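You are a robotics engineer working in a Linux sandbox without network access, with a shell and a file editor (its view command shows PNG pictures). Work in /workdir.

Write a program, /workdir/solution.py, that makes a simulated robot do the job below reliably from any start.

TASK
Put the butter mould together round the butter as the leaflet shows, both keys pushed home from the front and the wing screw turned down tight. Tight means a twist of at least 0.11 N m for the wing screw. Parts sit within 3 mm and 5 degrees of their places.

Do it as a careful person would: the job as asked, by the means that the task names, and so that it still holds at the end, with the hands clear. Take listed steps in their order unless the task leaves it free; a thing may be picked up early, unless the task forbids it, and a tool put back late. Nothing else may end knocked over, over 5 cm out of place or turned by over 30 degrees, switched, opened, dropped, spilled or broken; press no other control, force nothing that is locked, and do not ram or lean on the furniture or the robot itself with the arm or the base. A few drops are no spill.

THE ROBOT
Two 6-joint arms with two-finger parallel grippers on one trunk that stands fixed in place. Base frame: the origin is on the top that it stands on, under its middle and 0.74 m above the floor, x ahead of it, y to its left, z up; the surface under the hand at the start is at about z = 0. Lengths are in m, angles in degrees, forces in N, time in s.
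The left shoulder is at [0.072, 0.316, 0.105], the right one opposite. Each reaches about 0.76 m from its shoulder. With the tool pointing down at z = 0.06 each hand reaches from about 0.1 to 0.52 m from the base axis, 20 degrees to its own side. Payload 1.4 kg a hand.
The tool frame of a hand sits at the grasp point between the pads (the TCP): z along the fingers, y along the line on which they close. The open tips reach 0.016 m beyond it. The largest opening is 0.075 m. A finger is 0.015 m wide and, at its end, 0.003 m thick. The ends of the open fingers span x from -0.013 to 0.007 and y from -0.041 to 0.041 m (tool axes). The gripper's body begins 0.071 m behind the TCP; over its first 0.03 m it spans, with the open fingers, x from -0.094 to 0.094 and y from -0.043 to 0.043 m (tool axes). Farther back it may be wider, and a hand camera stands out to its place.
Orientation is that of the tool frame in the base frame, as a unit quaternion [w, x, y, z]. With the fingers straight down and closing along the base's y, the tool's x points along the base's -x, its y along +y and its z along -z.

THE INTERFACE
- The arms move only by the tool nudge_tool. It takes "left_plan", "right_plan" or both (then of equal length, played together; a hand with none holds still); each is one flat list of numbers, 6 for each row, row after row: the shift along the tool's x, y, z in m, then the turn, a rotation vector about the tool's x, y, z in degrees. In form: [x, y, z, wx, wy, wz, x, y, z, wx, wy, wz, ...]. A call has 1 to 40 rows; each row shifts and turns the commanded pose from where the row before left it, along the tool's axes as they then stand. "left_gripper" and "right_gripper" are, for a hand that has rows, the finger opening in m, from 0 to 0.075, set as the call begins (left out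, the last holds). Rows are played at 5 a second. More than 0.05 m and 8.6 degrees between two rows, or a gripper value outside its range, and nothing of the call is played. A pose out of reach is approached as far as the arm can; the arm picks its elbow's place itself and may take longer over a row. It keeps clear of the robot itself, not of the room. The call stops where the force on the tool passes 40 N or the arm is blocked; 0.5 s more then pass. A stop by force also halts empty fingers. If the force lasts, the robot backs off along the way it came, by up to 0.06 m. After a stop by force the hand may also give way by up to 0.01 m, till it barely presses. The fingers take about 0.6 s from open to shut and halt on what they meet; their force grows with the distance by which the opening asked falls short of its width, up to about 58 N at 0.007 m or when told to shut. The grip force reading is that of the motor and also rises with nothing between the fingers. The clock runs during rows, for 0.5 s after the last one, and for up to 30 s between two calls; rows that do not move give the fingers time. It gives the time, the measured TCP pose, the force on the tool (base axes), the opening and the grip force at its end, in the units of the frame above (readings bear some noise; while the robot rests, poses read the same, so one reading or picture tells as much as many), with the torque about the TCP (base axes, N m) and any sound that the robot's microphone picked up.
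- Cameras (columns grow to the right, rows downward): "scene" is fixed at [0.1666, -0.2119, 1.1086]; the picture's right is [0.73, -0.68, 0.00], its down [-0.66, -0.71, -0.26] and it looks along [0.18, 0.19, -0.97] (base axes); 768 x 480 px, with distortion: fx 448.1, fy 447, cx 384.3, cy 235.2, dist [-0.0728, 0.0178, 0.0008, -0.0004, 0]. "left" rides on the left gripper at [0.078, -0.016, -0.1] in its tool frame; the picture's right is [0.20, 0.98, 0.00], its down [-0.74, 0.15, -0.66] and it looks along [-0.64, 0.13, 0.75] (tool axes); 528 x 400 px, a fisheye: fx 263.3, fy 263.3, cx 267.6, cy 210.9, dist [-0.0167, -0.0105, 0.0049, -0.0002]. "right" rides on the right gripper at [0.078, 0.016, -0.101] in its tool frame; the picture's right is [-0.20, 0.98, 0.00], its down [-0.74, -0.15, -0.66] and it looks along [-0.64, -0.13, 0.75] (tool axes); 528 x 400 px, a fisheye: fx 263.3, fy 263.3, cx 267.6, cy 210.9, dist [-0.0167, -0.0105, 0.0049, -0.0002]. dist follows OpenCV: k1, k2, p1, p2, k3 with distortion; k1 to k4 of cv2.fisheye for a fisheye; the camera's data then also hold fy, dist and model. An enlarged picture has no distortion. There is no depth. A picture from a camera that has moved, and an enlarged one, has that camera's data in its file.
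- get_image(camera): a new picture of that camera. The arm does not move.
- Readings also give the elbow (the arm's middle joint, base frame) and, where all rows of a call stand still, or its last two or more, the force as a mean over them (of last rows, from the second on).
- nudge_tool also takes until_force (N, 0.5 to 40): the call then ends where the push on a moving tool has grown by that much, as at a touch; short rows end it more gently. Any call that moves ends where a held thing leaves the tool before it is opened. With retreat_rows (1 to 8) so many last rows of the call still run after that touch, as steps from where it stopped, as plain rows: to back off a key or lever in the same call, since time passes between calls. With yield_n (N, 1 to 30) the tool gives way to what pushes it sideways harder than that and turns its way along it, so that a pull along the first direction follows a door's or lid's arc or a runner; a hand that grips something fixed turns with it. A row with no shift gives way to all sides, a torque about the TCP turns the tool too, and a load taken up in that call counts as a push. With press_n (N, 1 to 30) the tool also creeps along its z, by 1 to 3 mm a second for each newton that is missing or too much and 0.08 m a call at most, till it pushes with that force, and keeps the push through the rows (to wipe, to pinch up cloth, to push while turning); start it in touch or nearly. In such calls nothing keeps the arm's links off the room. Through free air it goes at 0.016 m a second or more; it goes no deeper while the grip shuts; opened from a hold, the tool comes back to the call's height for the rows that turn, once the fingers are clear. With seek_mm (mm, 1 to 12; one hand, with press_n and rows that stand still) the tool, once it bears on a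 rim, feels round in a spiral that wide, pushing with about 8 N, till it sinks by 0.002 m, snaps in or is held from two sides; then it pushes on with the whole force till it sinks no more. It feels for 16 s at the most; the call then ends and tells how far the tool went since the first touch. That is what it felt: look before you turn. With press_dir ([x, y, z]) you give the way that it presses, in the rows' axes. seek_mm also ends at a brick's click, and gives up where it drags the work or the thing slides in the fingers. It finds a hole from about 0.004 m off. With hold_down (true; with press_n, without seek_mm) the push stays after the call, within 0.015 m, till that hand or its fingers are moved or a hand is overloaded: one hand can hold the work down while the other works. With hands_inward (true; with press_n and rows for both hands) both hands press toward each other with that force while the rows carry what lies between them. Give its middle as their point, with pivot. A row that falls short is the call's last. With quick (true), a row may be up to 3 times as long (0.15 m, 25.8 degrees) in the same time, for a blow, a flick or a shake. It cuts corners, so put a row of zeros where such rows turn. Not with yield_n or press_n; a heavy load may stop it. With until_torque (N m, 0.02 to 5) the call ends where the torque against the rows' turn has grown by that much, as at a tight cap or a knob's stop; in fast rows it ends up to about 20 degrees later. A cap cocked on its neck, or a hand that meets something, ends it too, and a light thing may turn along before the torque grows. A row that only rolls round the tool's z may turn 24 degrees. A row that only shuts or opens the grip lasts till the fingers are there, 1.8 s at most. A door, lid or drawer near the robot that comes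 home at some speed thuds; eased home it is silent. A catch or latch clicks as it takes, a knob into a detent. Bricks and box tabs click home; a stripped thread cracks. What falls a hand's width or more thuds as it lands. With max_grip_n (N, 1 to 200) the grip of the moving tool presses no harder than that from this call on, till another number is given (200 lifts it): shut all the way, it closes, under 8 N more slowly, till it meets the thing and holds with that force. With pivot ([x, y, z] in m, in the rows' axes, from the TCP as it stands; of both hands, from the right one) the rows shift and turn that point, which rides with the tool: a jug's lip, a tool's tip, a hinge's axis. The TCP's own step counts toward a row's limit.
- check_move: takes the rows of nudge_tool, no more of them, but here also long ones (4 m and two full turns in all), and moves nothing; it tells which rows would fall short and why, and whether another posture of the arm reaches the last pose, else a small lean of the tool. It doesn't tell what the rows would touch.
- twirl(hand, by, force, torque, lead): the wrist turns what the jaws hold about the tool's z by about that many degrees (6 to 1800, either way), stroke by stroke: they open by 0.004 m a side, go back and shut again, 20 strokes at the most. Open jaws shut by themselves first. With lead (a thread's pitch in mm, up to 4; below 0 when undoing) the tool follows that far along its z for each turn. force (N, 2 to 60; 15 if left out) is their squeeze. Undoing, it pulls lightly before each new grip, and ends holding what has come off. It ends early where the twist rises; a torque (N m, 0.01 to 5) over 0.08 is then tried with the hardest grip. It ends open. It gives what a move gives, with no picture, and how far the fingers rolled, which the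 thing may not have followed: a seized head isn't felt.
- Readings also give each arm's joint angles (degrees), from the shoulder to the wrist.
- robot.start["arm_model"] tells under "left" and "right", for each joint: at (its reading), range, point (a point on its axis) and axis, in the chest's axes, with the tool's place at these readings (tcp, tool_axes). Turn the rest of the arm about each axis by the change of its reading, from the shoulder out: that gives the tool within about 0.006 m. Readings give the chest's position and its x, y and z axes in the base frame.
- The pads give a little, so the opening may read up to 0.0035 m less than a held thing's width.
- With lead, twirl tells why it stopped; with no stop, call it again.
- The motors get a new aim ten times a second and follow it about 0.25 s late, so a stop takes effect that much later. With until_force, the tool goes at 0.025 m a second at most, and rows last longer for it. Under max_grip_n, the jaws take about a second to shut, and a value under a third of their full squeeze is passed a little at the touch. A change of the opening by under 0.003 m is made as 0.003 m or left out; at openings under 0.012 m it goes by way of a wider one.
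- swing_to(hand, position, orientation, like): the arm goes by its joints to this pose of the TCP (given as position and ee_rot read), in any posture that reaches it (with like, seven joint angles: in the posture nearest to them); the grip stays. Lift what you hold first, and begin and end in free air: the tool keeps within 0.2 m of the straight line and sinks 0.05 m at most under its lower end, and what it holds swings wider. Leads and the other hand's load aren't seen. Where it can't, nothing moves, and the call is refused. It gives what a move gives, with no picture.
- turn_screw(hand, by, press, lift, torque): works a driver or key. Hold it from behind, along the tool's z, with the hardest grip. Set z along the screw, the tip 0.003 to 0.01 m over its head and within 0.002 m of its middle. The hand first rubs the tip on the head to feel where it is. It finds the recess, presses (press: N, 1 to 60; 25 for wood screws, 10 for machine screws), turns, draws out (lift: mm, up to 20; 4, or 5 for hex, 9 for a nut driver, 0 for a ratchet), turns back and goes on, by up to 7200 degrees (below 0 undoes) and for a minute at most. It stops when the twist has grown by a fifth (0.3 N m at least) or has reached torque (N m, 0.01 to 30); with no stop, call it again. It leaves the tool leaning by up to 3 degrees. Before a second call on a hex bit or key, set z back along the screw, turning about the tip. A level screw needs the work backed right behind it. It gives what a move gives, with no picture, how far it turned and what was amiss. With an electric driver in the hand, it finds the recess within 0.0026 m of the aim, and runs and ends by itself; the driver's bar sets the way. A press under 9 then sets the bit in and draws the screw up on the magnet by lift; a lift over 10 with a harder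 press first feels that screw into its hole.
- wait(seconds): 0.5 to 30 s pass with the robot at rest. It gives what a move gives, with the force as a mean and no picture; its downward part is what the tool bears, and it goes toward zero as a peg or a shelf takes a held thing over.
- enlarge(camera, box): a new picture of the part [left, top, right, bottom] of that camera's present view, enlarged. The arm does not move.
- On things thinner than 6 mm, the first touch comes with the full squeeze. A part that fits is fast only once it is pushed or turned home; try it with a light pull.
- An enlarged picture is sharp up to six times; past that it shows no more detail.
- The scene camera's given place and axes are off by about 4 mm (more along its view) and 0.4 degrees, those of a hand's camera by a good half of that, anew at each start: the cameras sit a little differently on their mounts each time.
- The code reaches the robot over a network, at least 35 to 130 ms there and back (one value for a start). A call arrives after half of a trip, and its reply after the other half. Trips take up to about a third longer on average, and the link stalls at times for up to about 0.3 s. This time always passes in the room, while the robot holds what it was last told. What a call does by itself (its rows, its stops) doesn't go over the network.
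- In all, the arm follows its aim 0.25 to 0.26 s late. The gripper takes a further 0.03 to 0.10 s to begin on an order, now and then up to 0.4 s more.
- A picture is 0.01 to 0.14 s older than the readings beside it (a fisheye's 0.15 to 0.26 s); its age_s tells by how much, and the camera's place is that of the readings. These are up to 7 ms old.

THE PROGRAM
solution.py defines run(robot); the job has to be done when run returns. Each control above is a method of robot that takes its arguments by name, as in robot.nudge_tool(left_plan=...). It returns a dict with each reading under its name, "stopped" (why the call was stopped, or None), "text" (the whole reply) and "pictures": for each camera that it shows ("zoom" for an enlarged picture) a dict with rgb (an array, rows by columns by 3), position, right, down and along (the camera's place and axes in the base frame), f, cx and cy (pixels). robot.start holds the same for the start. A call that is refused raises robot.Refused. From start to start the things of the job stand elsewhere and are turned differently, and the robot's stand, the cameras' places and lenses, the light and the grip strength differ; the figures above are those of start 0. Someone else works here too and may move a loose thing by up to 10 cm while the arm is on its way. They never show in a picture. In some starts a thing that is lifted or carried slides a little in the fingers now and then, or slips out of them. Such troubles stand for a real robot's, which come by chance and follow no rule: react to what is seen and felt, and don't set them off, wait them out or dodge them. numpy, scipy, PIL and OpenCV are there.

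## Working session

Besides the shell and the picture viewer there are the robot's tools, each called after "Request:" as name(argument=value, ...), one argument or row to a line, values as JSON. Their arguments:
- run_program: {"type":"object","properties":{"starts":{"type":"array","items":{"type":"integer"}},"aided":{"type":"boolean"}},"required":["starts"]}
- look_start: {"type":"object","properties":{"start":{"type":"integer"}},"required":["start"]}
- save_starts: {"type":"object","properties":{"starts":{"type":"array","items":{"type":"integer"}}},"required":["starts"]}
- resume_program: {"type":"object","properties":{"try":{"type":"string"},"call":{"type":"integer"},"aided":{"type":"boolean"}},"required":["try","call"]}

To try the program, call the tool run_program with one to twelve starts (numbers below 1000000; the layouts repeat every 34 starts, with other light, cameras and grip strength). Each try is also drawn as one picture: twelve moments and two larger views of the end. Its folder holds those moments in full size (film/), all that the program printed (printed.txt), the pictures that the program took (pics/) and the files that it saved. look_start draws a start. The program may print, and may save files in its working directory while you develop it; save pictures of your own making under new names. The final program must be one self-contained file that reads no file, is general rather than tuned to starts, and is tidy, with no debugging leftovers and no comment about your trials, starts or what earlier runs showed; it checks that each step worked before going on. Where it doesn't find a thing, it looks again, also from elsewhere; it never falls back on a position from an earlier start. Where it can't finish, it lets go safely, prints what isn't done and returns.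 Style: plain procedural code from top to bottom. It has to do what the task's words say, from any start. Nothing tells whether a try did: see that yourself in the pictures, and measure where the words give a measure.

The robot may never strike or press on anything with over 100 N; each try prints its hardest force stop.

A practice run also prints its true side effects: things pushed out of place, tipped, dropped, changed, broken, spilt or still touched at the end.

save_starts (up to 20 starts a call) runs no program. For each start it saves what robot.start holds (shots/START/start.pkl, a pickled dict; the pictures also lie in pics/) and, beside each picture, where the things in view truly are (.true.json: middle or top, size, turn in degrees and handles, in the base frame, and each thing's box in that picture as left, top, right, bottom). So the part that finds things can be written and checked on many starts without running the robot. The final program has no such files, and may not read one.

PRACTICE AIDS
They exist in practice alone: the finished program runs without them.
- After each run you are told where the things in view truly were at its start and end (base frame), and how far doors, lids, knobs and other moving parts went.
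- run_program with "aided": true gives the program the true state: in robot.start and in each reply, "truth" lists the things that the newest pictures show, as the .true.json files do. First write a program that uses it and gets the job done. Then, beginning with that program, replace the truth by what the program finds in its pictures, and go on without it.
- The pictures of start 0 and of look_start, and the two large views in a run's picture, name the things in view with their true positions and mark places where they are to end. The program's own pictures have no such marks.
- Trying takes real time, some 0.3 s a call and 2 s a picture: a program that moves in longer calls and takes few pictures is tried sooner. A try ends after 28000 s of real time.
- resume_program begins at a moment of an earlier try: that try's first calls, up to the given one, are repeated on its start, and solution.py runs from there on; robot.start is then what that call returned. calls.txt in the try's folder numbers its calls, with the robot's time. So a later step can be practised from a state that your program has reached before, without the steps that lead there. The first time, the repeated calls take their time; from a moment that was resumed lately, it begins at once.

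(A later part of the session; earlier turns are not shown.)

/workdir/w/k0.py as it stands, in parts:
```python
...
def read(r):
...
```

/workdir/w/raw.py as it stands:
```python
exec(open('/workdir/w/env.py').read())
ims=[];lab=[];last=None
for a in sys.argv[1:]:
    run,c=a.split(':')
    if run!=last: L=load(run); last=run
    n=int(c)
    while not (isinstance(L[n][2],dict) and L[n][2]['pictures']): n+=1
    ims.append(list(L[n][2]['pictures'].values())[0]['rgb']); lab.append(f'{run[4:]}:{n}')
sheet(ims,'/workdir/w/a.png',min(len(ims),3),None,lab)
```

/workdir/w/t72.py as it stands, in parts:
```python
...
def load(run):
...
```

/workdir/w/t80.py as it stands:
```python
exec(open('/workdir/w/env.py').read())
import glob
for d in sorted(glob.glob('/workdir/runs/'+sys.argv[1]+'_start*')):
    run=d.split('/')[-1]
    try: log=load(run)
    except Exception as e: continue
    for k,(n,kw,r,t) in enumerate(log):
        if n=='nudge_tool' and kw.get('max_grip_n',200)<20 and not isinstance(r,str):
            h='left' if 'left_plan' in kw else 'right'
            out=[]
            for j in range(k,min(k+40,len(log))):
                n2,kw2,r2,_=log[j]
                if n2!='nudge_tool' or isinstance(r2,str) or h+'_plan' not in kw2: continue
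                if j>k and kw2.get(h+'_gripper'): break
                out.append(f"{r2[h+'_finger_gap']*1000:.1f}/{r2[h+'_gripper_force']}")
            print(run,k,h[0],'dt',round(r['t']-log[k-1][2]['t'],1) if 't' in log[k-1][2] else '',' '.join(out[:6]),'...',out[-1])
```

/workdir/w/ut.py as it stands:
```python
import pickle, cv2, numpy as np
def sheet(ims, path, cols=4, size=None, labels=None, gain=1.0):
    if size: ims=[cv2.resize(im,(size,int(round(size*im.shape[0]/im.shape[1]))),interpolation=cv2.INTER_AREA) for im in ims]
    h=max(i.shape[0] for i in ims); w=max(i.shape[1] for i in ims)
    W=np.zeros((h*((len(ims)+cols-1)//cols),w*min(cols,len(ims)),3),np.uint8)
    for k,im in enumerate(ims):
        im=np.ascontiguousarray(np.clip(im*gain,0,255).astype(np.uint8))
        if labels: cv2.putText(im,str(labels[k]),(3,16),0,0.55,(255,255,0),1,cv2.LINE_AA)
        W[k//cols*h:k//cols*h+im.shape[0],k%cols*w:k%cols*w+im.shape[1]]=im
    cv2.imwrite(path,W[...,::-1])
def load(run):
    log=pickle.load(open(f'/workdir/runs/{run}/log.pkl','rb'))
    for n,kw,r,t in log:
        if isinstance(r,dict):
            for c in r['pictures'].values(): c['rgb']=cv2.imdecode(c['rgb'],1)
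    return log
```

```bash
cd /workdir; tail -5 runs/061_start59/printed.txt; grep -l "broken" runs/*/printed.txt runs/*/calls.txt 2>/dev/null | head; for r in 036 040 044 045 053 054 055 056; do python3 w/t80.py $r; done 2>/dev/null | cut -c1-110
```

```text
calls 976 real s 1970 cpu 86 rss 425
036_start11 118 l dt 2.0 47.6/9.1 47.2/7.1 47.2/6.9 47.2/7.1 47.2/6.7 47.2/7.9 ... 47.2/7.4
036_start11 119 l dt 0.8 47.2/7.1 47.2/6.9 47.2/7.1 47.2/6.7 47.2/7.9 47.2/7.4 ... 47.2/7.4
036_start11 150 l dt 2.0 47.2/8.4 47.2/7.5 47.2/7.4 47.2/8.2 47.2/7.2 47.2/7.7 ... 47.2/6.8
036_start11 151 l dt 0.8 47.2/7.5 47.2/7.4 47.2/8.2 47.2/7.2 47.2/7.7 47.2/6.9 ... 47.2/6.8
036_start12 143 r dt 2.0 47.6/10.7 47.2/7.6 47.2/8.4 47.2/7.7 47.2/7.5 47.2/7.3 ... 47.2/7.8
036_start12 144 r dt 0.7 47.2/7.6 47.2/8.4 47.2/7.7 47.2/7.5 47.2/7.3 47.2/7.8 ... 47.2/7.8
036_start12 168 l dt 1.9 48.0/10.8 47.2/7.3 47.2/7.3 47.2/7.4 47.2/6.8 47.2/6.7 ... 47.2/6.7
036_start12 169 l dt 0.8 47.2/7.3 47.2/7.3 47.2/7.4 47.2/6.8 47.2/6.7 47.2/6.8 ... 47.2/6.7
036_start14 172 l dt 2.2 48.0/4.2 48.0/3.6 48.0/4.3 48.0/4.6 48.0/3.9 48.0/4.1 ... 48.0/3.9
036_start14 173 l dt 0.8 48.0/3.6 48.0/4.3 48.0/4.6 48.0/3.9 48.0/4.1 48.0/3.9 ... 48.0/3.9
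036_start14 195 l dt 2.4 47.8/4.6 47.8/4.7 47.8/4.3 47.8/4.4 47.8/4.9 47.8/4.4 ... 47.8/4.0
036_start14 196 l dt 0.8 47.8/4.7 47.8/4.3 47.8/4.4 47.8/4.9 47.8/4.4 47.8/4.4 ... 47.8/4.0
036_start15 173 l dt 2.1 48.7/2.7 46.6/8.9 47.4/4.1 47.4/4.1 47.4/4.7 47.4/4.3 ... 47.4/4.2
036_start15 174 l dt 1.3 46.6/8.9 47.4/4.1 47.4/4.1 47.4/4.7 47.4/4.3 47.4/4.2 ... 47.4/4.2
036_start15 202 l dt 2.2 47.9/2.8 47.9/3.2 47.0/4.5 47.0/5.0 47.0/5.5 47.0/5.1 ... 47.0/5.6
036_start15 203 l dt 0.9 47.9/3.2 47.0/4.5 47.0/5.0 47.0/5.5 47.0/5.1 47.0/5.0 ... 47.0/5.6
036_start17 115 l dt 2.0 47.5/8.4 47.2/7.4 47.2/7.1 47.2/7.2 47.2/7.2 47.2/6.5 ... 47.2/6.8
036_start17 116 l dt 0.8 47.2/7.4 47.2/7.1 47.2/7.2 47.2/7.2 47.2/6.5 47.2/7.1 ... 47.2/6.8
036_start18 201 l dt 2.1 48.0/4.0 48.0/4.5 48.0/4.0 48.0/4.2 48.0/3.5 48.0/3.9 ... 48.0/4.4
036_start18 202 l dt 0.8 48.0/4.5 48.0/4.0 48.0/4.2 48.0/3.5 48.0/3.9 48.0/4.5 ... 48.0/4.4
036_start21 134 l dt 2.2 47.0/7.6 47.0/7.3 47.0/7.1 47.0/7.1 47.0/7.5 47.0/7.4 ... 47.0/7.9
036_start21 135 l dt 0.8 47.0/7.3 47.0/7.1 47.0/7.1 47.0/7.5 47.0/7.4 47.0/7.4 ... 47.0/7.9
036_start22 221 r dt 2.0 48.6/3.1 48.6/2.6 48.6/3.0 48.6/2.6 48.6/3.0 44.2/7.8 ... 44.2/8.0
036_start22 222 r dt 0.8 48.6/2.6 48.6/3.0 48.6/2.6 48.6/3.0 44.2/7.8 44.2/8.0 ... 44.2/8.0
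036_start7 301 r dt 2.0 47.7/10.4 47.1/7.4 47.1/7.1 47.1/7.9 47.1/8.2 47.1/7.8 ... 47.1/8.0
036_start7 302 r dt 0.8 47.1/7.4 47.1/7.1 47.1/7.9 47.1/8.2 47.1/7.8 47.1/7.3 ... 47.1/8.0
036_start7 315 r dt  47.1/7.8 47.1/7.3 47.1/7.6 47.1/7.7 47.1/7.3 47.1/8.0 ... 47.1/8.0
036_start7 367 r dt 2.0 48.4/3.5 48.4/3.3 48.4/3.0 48.4/3.4 48.4/3.7 48.4/2.9 ... 48.4/2.9
036_start7 368 r dt 0.8 48.4/3.3 48.4/3.0 48.4/3.4 48.4/3.7 48.4/2.9 48.4/3.0 ... 48.4/2.9
036_start8 184 l dt 2.2 48.0/4.3 48.0/4.3 48.0/4.2 48.0/4.1 48.0/3.8 48.0/3.5 ... 48.0/4.0
036_start8 185 l dt 0.8 48.0/4.3 48.0/4.2 48.0/4.1 48.0/3.8 48.0/3.5 48.0/4.3 ... 48.0/4.0
040_start0 167 l dt 2.1 47.1/7.4 47.1/7.2 47.1/7.1 47.1/6.8 47.1/7.4 47.1/6.9 ... 47.1/7.0
040_start0 168 l dt 0.7 47.1/7.2 47.1/7.1 47.1/6.8 47.1/7.4 47.1/6.9 47.1/7.0 ... 47.1/7.0
040_start0 200 l dt 2.2 48.0/4.2 48.0/4.8 48.0/4.2 48.0/4.3 48.0/4.1 48.0/4.6 ... 48.0/4.6
040_start0 201 l dt 0.7 48.0/4.8 48.0/4.2 48.0/4.3 48.0/4.1 48.0/4.6 48.0/4.3 ... 48.0/4.6
040_start1 260 r dt 2.2 47.9/4.1 47.9/4.4 47.9/3.7 47.9/4.0 47.9/4.9 47.9/3.8 ... 47.9/4.7
040_start1 261 r dt 0.8 47.9/4.4 47.9/3.7 47.9/4.0 47.9/4.9 47.9/3.8 47.9/4.7 ... 47.9/4.7
040_start1 288 l dt 2.2 47.9/4.6 47.9/4.3 47.9/3.8 47.9/3.8 47.9/4.0 47.9/4.1 ... 47.9/4.0
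040_start1 289 l dt 0.8 47.9/4.3 47.9/3.8 47.9/3.8 47.9/4.0 47.9/4.1 47.9/4.3 ... 47.9/4.0
040_start14 182 l dt 2.2 47.9/3.8 47.9/3.6 47.9/4.6 47.9/4.3 47.9/4.4 47.9/3.9 ... 47.9/4.6
040_start14 183 l dt 1.0 47.9/3.6 47.9/4.6 47.9/4.3 47.9/4.4 47.9/3.9 47.9/4.6 ... 47.9/4.6
040_start14 239 l dt 2.2 47.8/4.5 47.8/4.5 47.8/4.5 47.8/4.6 47.8/4.0 47.8/4.6 ... 47.8/4.7
040_start14 240 l dt 0.8 47.8/4.5 47.8/4.5 47.8/4.6 47.8/4.0 47.8/4.6 47.8/4.5 ... 47.8/4.7
040_start15 193 l dt 2.4 48.0/4.4 48.0/4.7 48.0/3.6 33.4/0.1 1.3/0.1 ... 1.3/0.1
040_start15 194 l dt 0.8 48.0/4.7 48.0/3.6 33.4/0.1 1.3/0.1 ... 1.3/0.1
040_start15 198 l dt 0.9 1.3/0.1 ... 1.3/0.1
040_start18 257 l dt 2.1 48.0/4.4 48.0/4.1 48.0/4.2 48.0/4.6 48.0/3.9 48.0/4.6 ... 48.0/4.3
040_start18 258 l dt 0.8 48.0/4.1 48.0/4.2 48.0/4.6 48.0/3.9 48.0/4.6 48.0/4.1 ... 48.0/4.3
040_start2 195 r dt 2.0 48.3/3.9 48.3/3.3 48.3/3.0 48.3/3.5 48.3/3.6 48.3/2.9 ... 48.3/3.6
040_start2 196 r dt 0.7 48.3/3.3 48.3/3.0 48.3/3.5 48.3/3.6 48.3/2.9 48.3/3.6 ... 48.3/3.6
040_start22 484 r dt 2.2 48.3/3.3 48.3/4.2 48.3/4.0 48.3/4.2 45.4/7.0 45.4/6.9 ... 45.4/6.9
040_start22 485 r dt 0.8 48.3/4.2 48.3/4.0 48.3/4.2 45.4/7.0 45.4/6.9 45.4/6.6 ... 45.4/6.9
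040_start3 177 r dt 2.4 47.8/5.5 47.8/4.5 47.8/4.5 47.8/4.7 47.8/4.9 47.8/4.6 ... 47.8/4.5
040_start3 178 r dt 0.8 47.8/4.5 47.8/4.5 47.8/4.7 47.8/4.9 47.8/4.6 47.8/4.5 ... 47.8/4.5
040_start3 208 l dt 2.2 48.0/3.8 48.0/4.5 48.0/4.1 48.0/4.3 48.0/3.9 48.0/4.2 ... 48.0/4.3
040_start3 209 l dt 0.8 48.0/4.5 48.0/4.1 48.0/4.3 48.0/3.9 48.0/4.2 48.0/3.4 ... 48.0/4.3
040_start4 196 r dt 2.2 48.2/3.7 48.2/4.2 48.2/3.5 48.2/3.9 48.2/4.0 48.2/3.3 ... 48.2/3.8
040_start4 197 r dt 0.8 48.2/4.2 48.2/3.5 48.2/3.9 48.2/4.0 48.2/3.3 48.2/3.8 ... 48.2/3.8
040_start4 230 l dt 2.4 47.9/4.6 47.9/4.3 47.9/4.2 47.9/4.6 47.9/4.4 47.9/4.0 ... 47.9/3.6
040_start4 231 l dt 0.7 47.9/4.3 47.9/4.2 47.9/4.6 47.9/4.4 47.9/4.0 47.9/4.3 ... 47.9/3.6
040_start6 238 l dt 2.2 48.0/3.9 48.0/4.2 48.0/3.6 48.0/4.0 48.0/4.3 48.0/3.7 ... 48.0/3.9
040_start6 239 l dt 0.8 48.0/4.2 48.0/3.6 48.0/4.0 48.0/4.3 48.0/3.7 48.0/4.7 ... 48.0/3.9
040_start9 224 r dt 2.2 47.9/4.4 47.9/3.5 47.9/4.1 47.9/4.3 47.9/4.9 47.9/3.9 ... 47.9/4.5
040_start9 225 r dt 0.8 47.9/3.5 47.9/4.1 47.9/4.3 47.9/4.9 47.9/3.9 47.9/4.5 ... 47.9/4.5
040_start9 252 l dt 2.2 47.9/4.2 47.9/4.0 47.9/4.6 47.9/3.7 47.9/4.0 47.9/4.0 ... 47.9/4.0
040_start9 253 l dt 0.8 47.9/4.0 47.9/4.6 47.9/3.7 47.9/4.0 47.9/4.0 47.9/3.8 ... 47.9/4.0
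044_start36 178 r dt 2.5 46.8/10.4 ... 46.8/10.4
044_start36 196 r dt 2.2 48.5/3.8 48.5/3.5 47.3/6.6 47.3/6.3 47.3/6.4 47.3/6.4 ... 47.3/6.0
044_start36 197 r dt 0.8 48.5/3.5 47.3/6.6 47.3/6.3 47.3/6.4 47.3/6.4 47.3/5.8 ... 47.3/6.0
044_start42 234 l dt 2.1 48.0/4.3 48.0/4.3 48.0/4.1 48.0/4.2 48.0/3.9 48.0/3.8 ... 48.0/4.1
044_start42 235 l dt 0.8 48.0/4.3 48.0/4.1 48.0/4.2 48.0/3.9 48.0/3.8 48.0/4.1 ... 48.0/4.1
044_start44 199 r dt 2.6 47.2/6.2 47.2/6.5 47.2/6.6 32.0/0.0 5.8/0.1 ... 5.8/0.1
044_start44 200 r dt 0.9 47.2/6.5 47.2/6.6 32.0/0.0 5.8/0.1 ... 5.8/0.1
044_start44 204 r dt 0.8 5.8/0.1 ... 5.8/0.1
044_start44 256 r dt 2.4 47.9/4.6 47.9/4.6 47.9/4.0 47.9/4.0 47.9/4.1 47.9/4.2 ... 47.9/4.0
044_start44 257 r dt 0.8 47.9/4.6 47.9/4.0 47.9/4.0 47.9/4.1 47.9/4.2 47.9/5.0 ... 47.9/4.0
044_start48 162 r dt 2.2 47.3/9.3 46.3/8.6 46.3/8.6 46.3/8.7 46.3/8.4 46.3/8.2 ... 46.3/8.5
044_start48 163 r dt 1.3 46.3/8.6 46.3/8.6 46.3/8.7 46.3/8.4 46.3/8.2 46.3/8.5 ... 46.3/8.5
044_start48 197 l dt 2.2 47.9/3.1 47.9/3.4 45.2/17.5 45.5/7.7 45.5/8.2 45.5/8.2 ... 45.5/8.0
044_start48 198 l dt 0.7 47.9/3.4 45.2/17.5 45.5/7.7 45.5/8.2 45.5/8.2 45.5/8.6 ... 45.5/8.0
044_start49 170 l dt 2.0 47.4/8.8 47.1/7.2 47.1/7.3 47.1/7.4 47.1/7.1 47.1/7.2 ... 47.1/7.4
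044_start49 171 l dt 0.8 47.1/7.2 47.1/7.3 47.1/7.4 47.1/7.1 47.1/7.2 47.1/7.4 ... 47.1/7.4
044_start49 193 l dt 2.1 47.9/3.6 47.9/4.5 47.9/3.9 47.9/4.1 47.9/4.8 47.9/4.3 ... 47.9/3.9
044_start49 194 l dt 0.8 47.9/4.5 47.9/3.9 47.9/4.1 47.9/4.8 47.9/4.3 47.9/4.1 ... 47.9/3.9
044_start50 130 l dt 2.2 48.0/4.5 48.0/4.0 48.0/4.2 48.0/3.9 48.0/4.2 48.0/4.3 ... 48.0/4.0
044_start50 131 l dt 0.7 48.0/4.0 48.0/4.2 48.0/3.9 48.0/4.2 48.0/4.3 48.0/4.1 ... 48.0/4.0
044_start52 230 l dt 2.0 47.3/8.9 47.0/7.2 47.0/7.8 47.0/7.6 47.0/7.3 47.0/7.7 ... 47.0/8.0
044_start52 231 l dt 0.7 47.0/7.2 47.0/7.8 47.0/7.6 47.0/7.3 47.0/7.7 47.0/7.9 ... 47.0/8.0
044_start53 187 r dt 2.1 46.8/14.1 42.8/18.4 ... 42.8/18.4
044_start53 188 r dt 1.3 42.8/18.4 ... 42.8/18.4
044_start53 252 r dt 2.4 48.0/4.5 48.0/5.1 42.2/19.0 41.5/7.4 41.5/7.6 41.5/7.7 ... 41.5/7.6
044_start53 253 r dt 0.7 48.0/5.1 42.2/19.0 41.5/7.4 41.5/7.6 41.5/7.7 41.5/7.6 ... 41.5/7.6
044_start54 230 l dt 2.8 47.1/8.0 ... 47.1/8.0
044_start54 242 l dt 2.1 47.8/3.8 47.8/4.6 47.8/4.2 47.8/4.1 47.8/4.5 47.8/4.0 ... 47.8/4.1
044_start54 243 l dt 0.8 47.8/4.6 47.8/4.2 47.8/4.1 47.8/4.5 47.8/4.0 47.8/4.0 ... 47.8/4.1
044_start55 228 l dt 2.2 48.0/4.4 48.0/4.5 48.0/4.1 48.0/4.0 48.0/3.9 48.0/4.2 ... 48.0/4.2
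044_start55 229 l dt 0.8 48.0/4.5 48.0/4.1 48.0/4.0 48.0/3.9 48.0/4.2 48.0/4.3 ... 48.0/4.2
044_start56 341 r dt 2.6 47.2/6.7 47.2/6.5 47.2/6.3 47.2/6.8 47.2/7.4 47.2/6.7 ... 47.2/6.5
044_start56 342 r dt 0.8 47.2/6.5 47.2/6.3 47.2/6.8 47.2/7.4 47.2/6.7 47.2/6.5 ... 47.2/6.5
044_start56 369 l dt 2.2 48.0/3.3 48.0/3.8 48.0/3.3 48.0/4.1 48.0/4.0 48.0/4.0 ... 48.0/4.1
044_start56 370 l dt 0.9 48.0/3.8 48.0/3.3 48.0/4.1 48.0/4.0 48.0/4.0 48.0/4.1 ... 48.0/4.1
044_start57 292 r dt 2.2 47.1/6.8 47.1/6.2 47.1/7.4 47.1/7.0 47.1/7.5 47.1/6.6 ... 47.1/6.8
044_start57 293 r dt 0.7 47.1/6.2 47.1/7.4 47.1/7.0 47.1/7.5 47.1/6.6 47.1/6.2 ... 47.1/6.8
053_start52 182 l dt 2.3 47.9/4.1 47.9/4.7 47.9/3.8 47.9/4.0 47.9/3.5 47.9/4.6 ... 47.9/4.4
053_start55 125 l dt 2.3 48.0/4.0 44.1/4.0 44.1/7.4 44.1/7.7 44.1/7.2 44.1/8.0 ... 44.1/7.3
053_start57 192 r dt 2.2 46.7/10.9 46.4/7.6 46.4/7.4 46.4/6.8 46.4/7.9 46.4/7.5 ... 46.4/7.2
053_start73 273 r dt 2.4 48.2/4.3 48.0/4.4 48.0/4.2 48.0/3.9 48.0/4.3 48.0/4.0 ... 48.0/3.9
053_start74 147 l dt 2.4 48.0/4.3 48.0/4.6 48.0/3.8 48.0/4.5 48.0/3.8 48.0/3.7 ... 48.0/4.3
053_start76 187 l dt 2.4 48.0/4.0 48.0/3.9 48.0/3.7 48.0/4.0 48.0/3.7 48.0/3.7 ... 48.0/3.3
053_start78 146 r dt 2.2 47.5/8.8 46.2/7.4 46.2/7.3 46.2/7.1 46.2/7.1 46.2/7.3 ... 46.2/7.4
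053_start79 121 l dt 2.4 48.0/4.1 48.0/4.6 48.0/4.0 48.0/4.4 48.0/4.0 48.0/3.9 ... 48.0/3.9
053_start79 146 l dt 2.3 48.0/4.7 47.8/3.9 47.8/4.2 47.8/4.1 47.8/4.6 47.8/4.3 ... 47.8/4.7
053_start80 152 r dt 2.4 47.8/4.3 47.8/4.6 47.8/4.9 30.0/0.1 0.2/0.0 ... 0.2/0.0
053_start80 205 r dt 2.4 48.0/4.1 48.0/4.3 48.0/4.3 48.0/4.4 48.0/3.8 48.0/4.5 ... 48.0/2.9
053_start80 230 l dt 2.4 47.8/4.1 47.8/3.9 47.8/4.1 47.8/4.5 47.8/3.7 47.8/4.2 ... 47.8/4.2
053_start81 173 r dt 2.3 48.8/2.8 46.4/7.5 46.4/6.7 46.4/6.8 46.4/6.7 46.4/6.6 ... 46.4/6.6
053_start81 206 l dt 2.4 47.6/3.6 48.0/2.6 48.0/2.6 48.0/2.5 48.0/2.5 48.0/2.6 ... 48.0/2.4
056_start82 180 r dt 2.3 48.6/2.9 46.2/13.6 45.6/8.0 45.6/7.3 45.6/7.0 45.6/6.9 ... 45.6/7.2
056_start82 215 l dt 2.3 46.2/4.8 46.2/4.5 46.2/4.6 46.2/5.0 46.2/4.7 46.2/4.9 ... 46.2/5.1
056_start83 192 l dt 2.3 48.1/4.4 48.1/4.3 48.1/4.4 48.1/3.9 48.1/4.2 47.9/4.3 ... 48.1/3.9
056_start83 218 l dt 2.4 47.9/4.1 47.9/4.4 47.9/4.4 47.9/3.8 47.9/4.6 47.9/4.4 ... 47.9/4.3
056_start84 130 l dt 2.4 47.9/3.5 47.9/3.9 47.9/3.8 47.9/4.3 47.9/4.3 47.9/3.9 ... 47.9/4.3
056_start85 153 l dt 2.4 47.5/0.4 44.5/5.6 44.9/7.8 44.9/8.3 44.9/7.7 44.9/7.8 ... 44.9/7.8
056_start86 165 l dt 2.4 48.0/4.0 48.0/4.6 48.0/4.2 48.0/4.4 48.0/3.9 48.0/4.0 ... 48.0/4.5
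056_start87 171 l dt 2.5 48.0/4.0 48.0/4.6 48.0/4.1 48.0/4.2 48.0/3.9 48.0/3.8 ... 48.0/4.4
056_start87 194 l dt 2.4 48.0/4.6 48.0/4.4 48.0/4.6 48.0/4.7 48.0/4.2 48.0/4.9 ... 48.0/4.4
056_start88 135 l dt 2.5 48.1/4.1 48.1/3.9 48.1/3.9 48.1/3.5 48.1/4.2 48.1/3.7 ... 48.1/3.8
056_start89 138 l dt 2.2 48.6/2.3 48.6/2.5 48.6/2.6 48.6/2.0 48.6/1.7 48.6/1.8 ... 48.6/2.5
056_start90 261 r dt 2.5 48.4/4.0 48.2/3.8 48.2/3.2 48.2/3.5 48.2/3.3 48.2/3.5 ... 48.2/3.4
056_start91 205 r dt 2.3 47.9/4.2 47.9/3.9 47.9/4.3 47.9/3.6 47.9/4.1 47.9/4.1 ... 47.9/4.1
```

```bash
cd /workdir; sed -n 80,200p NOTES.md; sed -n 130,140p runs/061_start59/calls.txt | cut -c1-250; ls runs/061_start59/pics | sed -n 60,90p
```

```text
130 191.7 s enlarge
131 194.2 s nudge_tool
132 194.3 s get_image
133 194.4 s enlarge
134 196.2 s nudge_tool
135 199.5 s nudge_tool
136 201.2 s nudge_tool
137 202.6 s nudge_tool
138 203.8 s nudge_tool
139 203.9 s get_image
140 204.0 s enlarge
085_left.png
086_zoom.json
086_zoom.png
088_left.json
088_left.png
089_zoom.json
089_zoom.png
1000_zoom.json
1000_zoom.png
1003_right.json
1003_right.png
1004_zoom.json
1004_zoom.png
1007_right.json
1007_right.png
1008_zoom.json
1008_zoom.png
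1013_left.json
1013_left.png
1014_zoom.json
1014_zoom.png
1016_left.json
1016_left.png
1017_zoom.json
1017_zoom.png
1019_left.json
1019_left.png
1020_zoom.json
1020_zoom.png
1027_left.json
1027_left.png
```

```bash
cd /workdir; python3 w/raw.py 061_start59:129 061_start59:132 061_start59:133 061_start59:139 061_start59:140 061_start59:144; python3 - <<'E'
exec(open('/workdir/w/env.py').read())
log=load('061_start59')
for k in (134,135,136):
    n,kw,r,t=log[k]
    print(k,n,{a:(b if not isinstance(b,list) else np.round(np.reshape(b,(-1,6)),4).tolist()) for a,b in kw.items()})
    print(r['text'][:900])
E
```

```text
134 nudge_tool {'left_plan': [[0.0015, 0.0002, 0.005, 0.2493, -0.0401, 0.0234], [0.0006, 0.0004, 0.0048, 0.0242, -0.0808, 0.0318], [0.0006, 0.0004, 0.0048, 0.024, -0.0809, 0.0316], [0.0006, 0.0004, 0.0048, 0.0238, -0.0809, 0.0315], [0.0006, 0.0004, 0.0048, 0.0237, -0.081, 0.0313]]}
t: 196.2
left_position: [0.3973, -0.0077, 0.0336]
left_ee_rot: [0.022, 0.717, 0.696, -0.03]
left_wrist_force: [1.2, -3.2, 0.5]
left_wrist_torque: [0.05, 0.04, 0.05]
left_finger_gap: 0.072
left_gripper_force: 0.1
left_joint angles: [45.1, 50.4, 0.0, 52.6, 74.5, 86.4, -46.5]
left_elbow: [0.218, 0.1421, 0.2731]
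right_position: [0.2195, -0.381, 0.2446]
right_ee_rot: [0.248, 0.187, 0.948, -0.073]
right_wrist_force: [1.2, 0.7, 0.1]
right_wrist_torque: [-0.06, -0.02, 0.0]
right_finger_gap: 0.075
right_gripper_force: 0.1
right_joint angles: [-24.9, -30.0, 0.0, 99.7, 80.4, 91.3, -3.0]
right_elbow: [-0.042, -0.2529, 0.334]
left joints allow a turn about the tool's z of: [70.0, -170.0]
chest position: [-0.0001, -0.0001, 0.1051]
chest axes: [[1.0, 0.0, 0.0], [0.0, 1.0, 0.0], [0.0, 0.0, 1.0]]
135 nudge_tool {'left_plan': [[0.0, 0.0, 0.0, 0.0, -0.0, 0.0]], 'max_grip_n': 4, 'left_gripper': 0.0}
t: 199.5
left_position: [0.3961, -0.0089, 0.0306]
left_ee_rot: [0.023, 0.718, 0.695, -0.032]
left_wrist_force: [5.0, -5.9, 1.5]
left_mean force: [5.54, -5.7, 0.51]
left_wrist_torque: [0.05, 0.09, -0.02]
left_finger_gap: 0.0454
left_gripper_force: 14.0
left_joint angles: [45.2, 50.2, 0.0, 53.6, 73.6, 86.2, -46.5]
left_elbow: [0.2172, 0.142, 0.2741]
right_position: [0.2194, -0.381, 0.2446]
right_ee_rot: [0.248, 0.187, 0.948, -0.073]
right_wrist_force: [0.1, -0.1, -0.5]
right_mean force: [0.53, 0.06, -0.24]
right_wrist_torque: [-0.04, -0.02, -0.01]
right_finger_gap: 0.075
right_gripper_force: 0.1
right_joint angles: [-25.0, -30.0, 0.0, 99.7, 80.4, 91.3, -3.0]
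right_elbow: [-0.042, -0.2529, 0.334]
left joints allow a turn about the tool's z of: [70.0, -170.0]
chest position: [-0.0001, -0.0001, 0.1051]
chest axes: [[1.0, 0.0, 0.0], [0.0, 1.0, 0.0], [0.0, 0.0, 1.0]]
136 nudge_tool {'left_plan': [[-0.0004, -0.0002, -0.0062, 0.0679, 0.0641, -0.0065], [0.0, -0.0001, -0.0007, 0.0889, 0.0839, -0.0086], [0.0001, -0.0001, -0.0005, 0.1105, 0.1043, -0.0106]]}
t: 201.2
left_position: [0.3958, -0.0078, 0.0394]
left_ee_rot: [0.021, 0.717, 0.696, -0.033]
left_wrist_force: [2.7, -1.8, -0.1]
left_wrist_torque: [-0.02, 0.01, 0.01]
left_finger_gap: 0.0428
left_gripper_force: 7.8
left_joint angles: [45.1, 50.2, 0.0, 51.6, 75.8, 86.2, -46.6]
left_elbow: [0.2172, 0.142, 0.2741]
right_position: [0.2194, -0.3809, 0.2447]
right_ee_rot: [0.248, 0.187, 0.948, -0.073]
right_wrist_force: [-0.2, -0.1, -0.2]
right_wrist_torque: [-0.07, -0.02, 0.01]
right_finger_gap: 0.075
right_gripper_force: 0.1
right_joint angles: [-24.9, -30.0, 0.0, 99.7, 80.4, 91.3, -3.0]
right_elbow: [-0.042, -0.2529, 0.334]
left joints allow a turn about the tool's z of: [70.0, -170.0]
chest position: [-0.0001, -0.0001, 0.1051]
chest axes: [[1.0, 0.0, 0.0], [0.0, 1.0, 0.0], [0.0, 0.0, 1.0]]
```

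View /workdir/w/a.png

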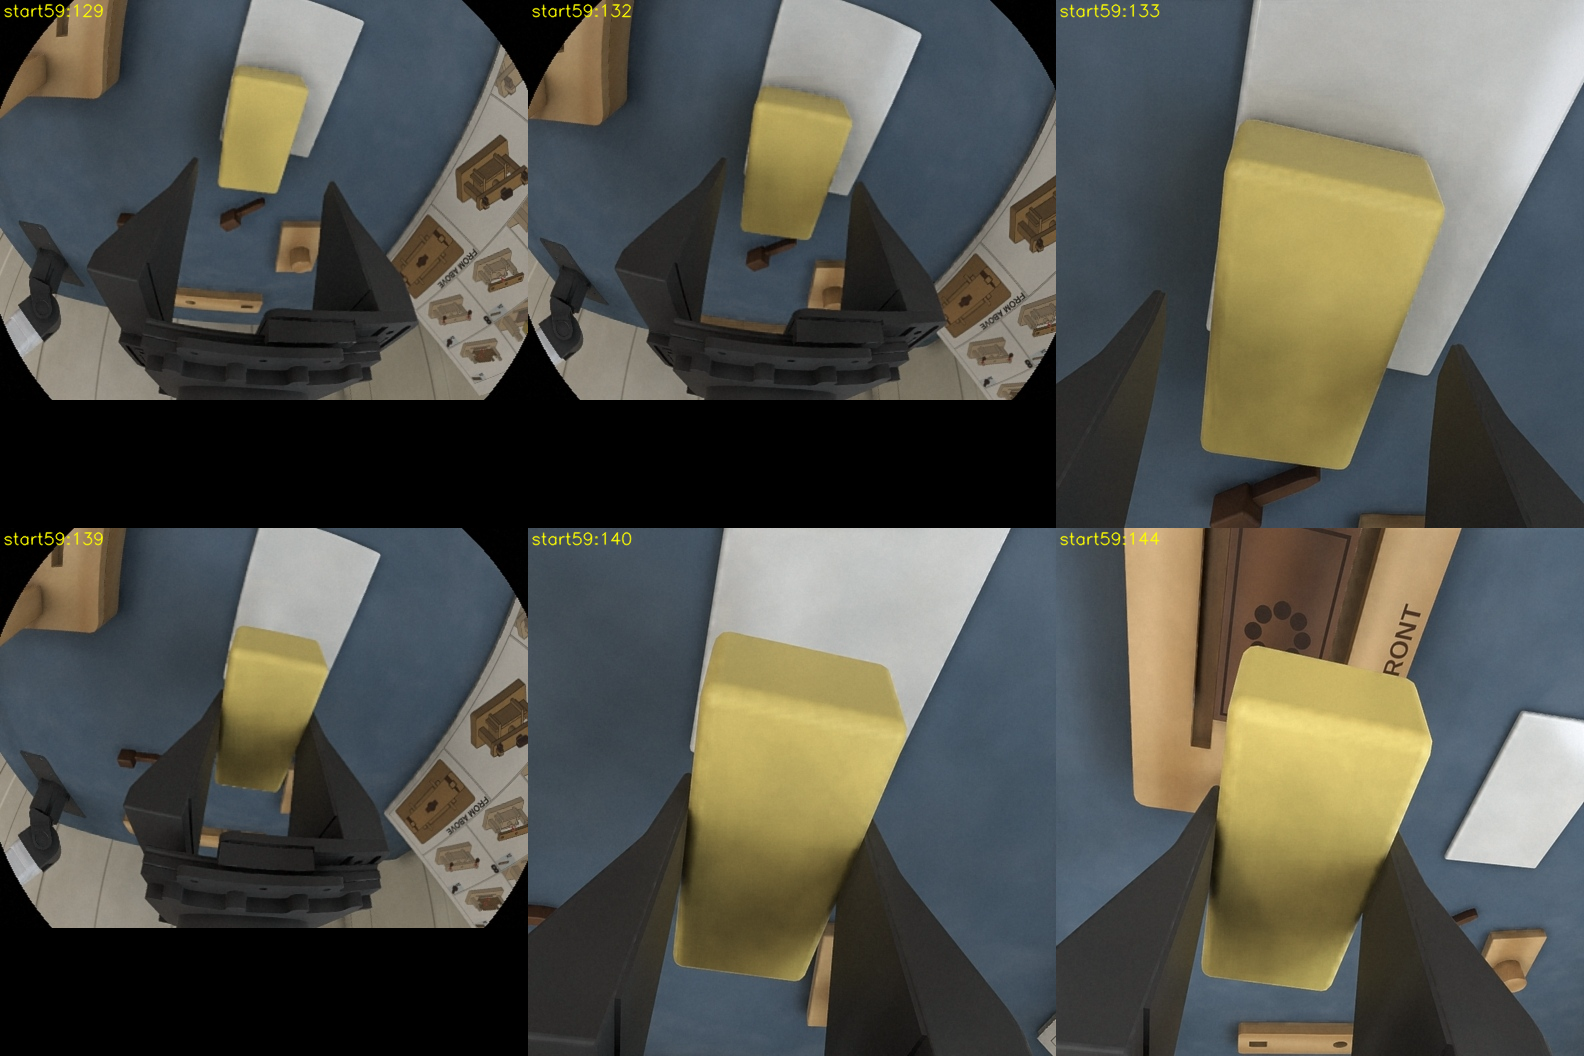

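```bash
cd /workdir; cat > w/t90.py <<'E'
exec(open('/workdir/w/env.py').read())
import glob
for d in sorted(glob.glob('/workdir/runs/*_start*')):
    run=d.split('/')[-1]
    if int(run[:3])>53: continue
    try: log=load(run)
    except Exception as e: continue
    for k,e in enumerate(log):
        n,kw,r=e[:3]
        if n!='nudge_tool' or isinstance(r,str): continue
        for h in ('left','right'):
            g=kw.get(h+'_gripper')
            if g is not None and 0.038<g<0.0495 and abs(g-0.046)>1e-6 and r[h+'_gripper_force']>1:
                out=[]
                for j in range(k,min(k+40,len(log))):
                    n2,kw2,r2=log[j][:3]
                    if n2!='nudge_tool' or isinstance(r2,str) or h+'_plan' not in kw2: continue
                    if j>k and kw2.get(h+'_gripper'): break
                    out.append(f"{r2[h+'_finger_gap']*1000:.1f}/{r2[h+'_gripper_force']}")
                print(run,k,h[0],round(g*1000,1),kw.get('max_grip_n'),' '.join(out[:6]),'...',out[-1])
E
timeout 500 python3 w/t90.py | head -60; grep -n "GENTLE\|max_grip" s_031/*.py s_036/*.py s_044/*.py s_045/*.py s_053/*.py | cut -c1-200
```

```text
031_start1 169 r 47.0 5 47.9/4.3 47.9/4.5 47.9/3.5 47.9/4.8 47.9/4.0 47.9/4.7 ... 47.9/4.7
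031_start1 193 l 47.0 5 47.9/4.5 47.9/3.7 47.9/3.8 47.9/3.4 47.9/4.3 47.9/4.4 ... 47.9/3.8
031_start10 123 r 47.0 5 47.1/7.2 47.1/7.3 47.1/7.5 47.1/7.3 47.1/7.1 47.1/7.6 ... 47.1/6.9
031_start11 112 l 47.0 5 47.2/7.0 47.2/6.5 47.2/6.9 47.2/7.0 47.2/6.5 47.2/7.3 ... 47.2/7.3
031_start11 137 l 47.0 5 47.2/6.9 47.2/7.7 47.2/7.5 47.2/6.8 47.2/7.1 47.2/7.0 ... 47.2/7.3
031_start13 176 r 47.0 5 48.1/4.7 48.1/4.2 48.1/3.9 48.1/4.3 48.1/4.1 48.1/3.5 ... 48.1/3.5
031_start13 203 l 47.0 5 48.1/4.1 48.1/3.7 48.1/4.0 48.1/4.0 48.1/3.7 48.1/4.3 ... 48.1/3.9
031_start17 124 l 47.0 5 47.9/4.2 47.9/4.5 47.9/4.2 47.9/3.5 47.9/4.1 47.9/4.1 ... 47.9/4.8
031_start18 200 l 47.0 5 48.0/4.0 48.0/4.9 48.0/4.1 48.0/4.1 48.0/4.6 48.0/3.8 ... 48.0/3.8
031_start2 163 r 47.0 5 47.3/7.3 47.3/7.0 47.3/7.6 47.3/7.4 47.3/7.7 47.3/7.2 ... 47.3/7.3
031_start21 172 l 47.0 5 47.9/4.2 47.9/4.1 47.9/4.0 47.9/4.0 47.9/4.1 47.9/3.8 ... 47.9/3.6
031_start7 189 r 47.0 5 48.4/4.5 46.8/0.0 46.8/0.1 46.8/0.1 46.8/0.1 46.8/0.0 ... 46.8/0.0
031_start8 193 l 47.0 5 47.2/7.0 47.0/6.9 47.2/6.7 47.2/6.6 47.2/7.0 47.2/7.3 ... 47.2/7.1
031_start9 181 l 47.0 5 47.9/4.0 47.9/4.1 47.9/4.6 47.9/3.7 47.9/4.4 47.9/4.2 ... 47.9/4.2
031_start9 207 l 47.0 5 47.9/4.7 47.9/4.2 47.9/4.6 47.9/4.3 47.9/4.1 47.9/4.4 ... 47.9/5.0
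036_start11 118 l 47.5 5 47.6/9.1 47.2/7.1 47.2/6.9 47.2/7.1 47.2/6.7 47.2/7.9 ... 47.2/7.4
036_start11 150 l 47.5 5 47.2/8.4 47.2/7.5 47.2/7.4 47.2/8.2 47.2/7.2 47.2/7.7 ... 47.2/6.8
036_start12 143 r 47.5 5 47.6/10.7 47.2/7.6 47.2/8.4 47.2/7.7 47.2/7.5 47.2/7.3 ... 47.2/7.8
036_start12 168 l 47.5 5 48.0/10.8 47.2/7.3 47.2/7.3 47.2/7.4 47.2/6.8 47.2/6.7 ... 47.2/6.7
036_start14 172 l 47.5 5 48.0/4.2 48.0/3.6 48.0/4.3 48.0/4.6 48.0/3.9 48.0/4.1 ... 48.0/3.9
036_start14 195 l 47.5 5 47.8/4.6 47.8/4.7 47.8/4.3 47.8/4.4 47.8/4.9 47.8/4.4 ... 47.8/4.0
036_start15 173 l 47.5 5 48.7/2.7 46.6/8.9 47.4/4.1 47.4/4.1 47.4/4.7 47.4/4.3 ... 47.4/4.2
036_start15 202 l 47.5 5 47.9/2.8 47.9/3.2 47.0/4.5 47.0/5.0 47.0/5.5 47.0/5.1 ... 47.0/5.6
036_start17 115 l 47.5 5 47.5/8.4 47.2/7.4 47.2/7.1 47.2/7.2 47.2/7.2 47.2/6.5 ... 47.2/6.8
036_start18 201 l 47.5 5 48.0/4.0 48.0/4.5 48.0/4.0 48.0/4.2 48.0/3.5 48.0/3.9 ... 48.0/4.4
036_start21 134 l 47.5 5 47.0/7.6 47.0/7.3 47.0/7.1 47.0/7.1 47.0/7.5 47.0/7.4 ... 47.0/7.9
036_start22 221 r 47.5 5 48.6/3.1 48.6/2.6 48.6/3.0 48.6/2.6 48.6/3.0 44.2/7.8 ... 44.2/8.0
036_start7 301 r 47.5 5 47.7/10.4 47.1/7.4 47.1/7.1 47.1/7.9 47.1/8.2 47.1/7.8 ... 47.1/8.0
036_start7 367 r 47.5 5 48.4/3.5 48.4/3.3 48.4/3.0 48.4/3.4 48.4/3.7 48.4/2.9 ... 48.4/2.9
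036_start8 184 l 47.5 5 48.0/4.3 48.0/4.3 48.0/4.2 48.0/4.1 48.0/3.8 48.0/3.5 ... 48.0/4.0
040_start0 167 l 47.5 5 47.1/7.4 47.1/7.2 47.1/7.1 47.1/6.8 47.1/7.4 47.1/6.9 ... 47.1/7.0
040_start0 200 l 47.5 5 48.0/4.2 48.0/4.8 48.0/4.2 48.0/4.3 48.0/4.1 48.0/4.6 ... 48.0/4.6
040_start1 260 r 47.5 5 47.9/4.1 47.9/4.4 47.9/3.7 47.9/4.0 47.9/4.9 47.9/3.8 ... 47.9/4.7
040_start1 288 l 47.5 5 47.9/4.6 47.9/4.3 47.9/3.8 47.9/3.8 47.9/4.0 47.9/4.1 ... 47.9/4.0
040_start14 182 l 47.5 5 47.9/3.8 47.9/3.6 47.9/4.6 47.9/4.3 47.9/4.4 47.9/3.9 ... 47.9/4.6
040_start14 239 l 47.5 5 47.8/4.5 47.8/4.5 47.8/4.5 47.8/4.6 47.8/4.0 47.8/4.6 ... 47.8/4.7
040_start15 193 l 47.5 5 48.0/4.4 48.0/4.7 48.0/3.6 33.4/0.1 1.3/0.1 ... 1.3/0.1
040_start18 257 l 47.5 5 48.0/4.4 48.0/4.1 48.0/4.2 48.0/4.6 48.0/3.9 48.0/4.6 ... 48.0/4.3
040_start2 195 r 47.5 5 48.3/3.9 48.3/3.3 48.3/3.0 48.3/3.5 48.3/3.6 48.3/2.9 ... 48.3/3.6
040_start22 484 r 47.5 5 48.3/3.3 48.3/4.2 48.3/4.0 48.3/4.2 45.4/7.0 45.4/6.9 ... 45.4/6.9
040_start3 177 r 47.5 5 47.8/5.5 47.8/4.5 47.8/4.5 47.8/4.7 47.8/4.9 47.8/4.6 ... 47.8/4.5
040_start3 208 l 47.5 5 48.0/3.8 48.0/4.5 48.0/4.1 48.0/4.3 48.0/3.9 48.0/4.2 ... 48.0/4.3
040_start4 196 r 47.5 5 48.2/3.7 48.2/4.2 48.2/3.5 48.2/3.9 48.2/4.0 48.2/3.3 ... 48.2/3.8
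040_start4 230 l 47.5 5 47.9/4.6 47.9/4.3 47.9/4.2 47.9/4.6 47.9/4.4 47.9/4.0 ... 47.9/3.6
040_start6 238 l 47.5 5 48.0/3.9 48.0/4.2 48.0/3.6 48.0/4.0 48.0/4.3 48.0/3.7 ... 48.0/3.9
040_start9 224 r 47.5 5 47.9/4.4 47.9/3.5 47.9/4.1 47.9/4.3 47.9/4.9 47.9/3.9 ... 47.9/4.5
040_start9 252 l 47.5 5 47.9/4.2 47.9/4.0 47.9/4.6 47.9/3.7 47.9/4.0 47.9/4.0 ... 47.9/4.0
043_start15 53 l 47.5 5 47.2/7.4 47.0/7.4 47.0/7.1 47.0/7.1 47.0/7.2 47.0/7.2 ... 47.0/7.3
043_start15 76 l 47.5 5 47.9/4.1 47.9/4.1 47.9/4.6 47.9/4.6 47.9/3.9 47.9/3.8 ... 47.9/4.7
044_start36 178 r 47.5 5 46.8/10.4 ... 46.8/10.4
044_start36 196 r 47.5 5 48.5/3.8 48.5/3.5 47.3/6.6 47.3/6.3 47.3/6.4 47.3/6.4 ... 47.3/6.0
044_start42 234 l 47.5 5 48.0/4.3 48.0/4.3 48.0/4.1 48.0/4.2 48.0/3.9 48.0/3.8 ... 48.0/4.1
044_start44 199 r 47.5 5 47.2/6.2 47.2/6.5 47.2/6.6 32.0/0.0 5.8/0.1 ... 5.8/0.1
044_start44 256 r 47.5 5 47.9/4.6 47.9/4.6 47.9/4.0 47.9/4.0 47.9/4.1 47.9/4.2 ... 47.9/4.0
044_start48 162 r 47.5 5 47.3/9.3 46.3/8.6 46.3/8.6 46.3/8.7 46.3/8.4 46.3/8.2 ... 46.3/8.5
044_start48 197 l 47.5 5 47.9/3.1 47.9/3.4 45.2/17.5 45.5/7.7 45.5/8.2 45.5/8.2 ... 45.5/8.0
044_start49 170 l 47.5 5 47.4/8.8 47.1/7.2 47.1/7.3 47.1/7.4 47.1/7.1 47.1/7.2 ... 47.1/7.4
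044_start49 193 l 47.5 5 47.9/3.6 47.9/4.5 47.9/3.9 47.9/4.1 47.9/4.8 47.9/4.3 ... 47.9/3.9
044_start50 130 l 47.5 5 48.0/4.5 48.0/4.0 48.0/4.2 48.0/3.9 48.0/4.2 48.0/4.3 ... 48.0/4.0
044_start52 230 l 47.5 5 47.3/8.9 47.0/7.2 47.0/7.8 47.0/7.6 47.0/7.3 47.0/7.7 ... 47.0/8.0
s_031/f_arm.py:170:    play(hand, [ARMS[hand]['aim']], opening, max_grip_n=force)
s_036/f_arm.py:173:    play(hand, [ARMS[hand]['aim']], opening, max_grip_n=force)
s_044/f_arm.py:173:    play(hand, [ARMS[hand]['aim']], opening, max_grip_n=force)
s_053/e_clear.py:109:FIRM, GENTLE = 200, 4
s_053/e_clear.py:113:    'butter': part_type(50, 72, GENTLE, (0, grips_at([(0, 23)], TILTS)), (0.15, grips_at([(0, 28)], TILTS)), (0.3, grips_at([(9, 32), (13, 31)], (0, -3))),
s_053/j_moves.py:9:        play(hand, [ARMS[hand]['aim']], 0, max_grip_n=force)
```

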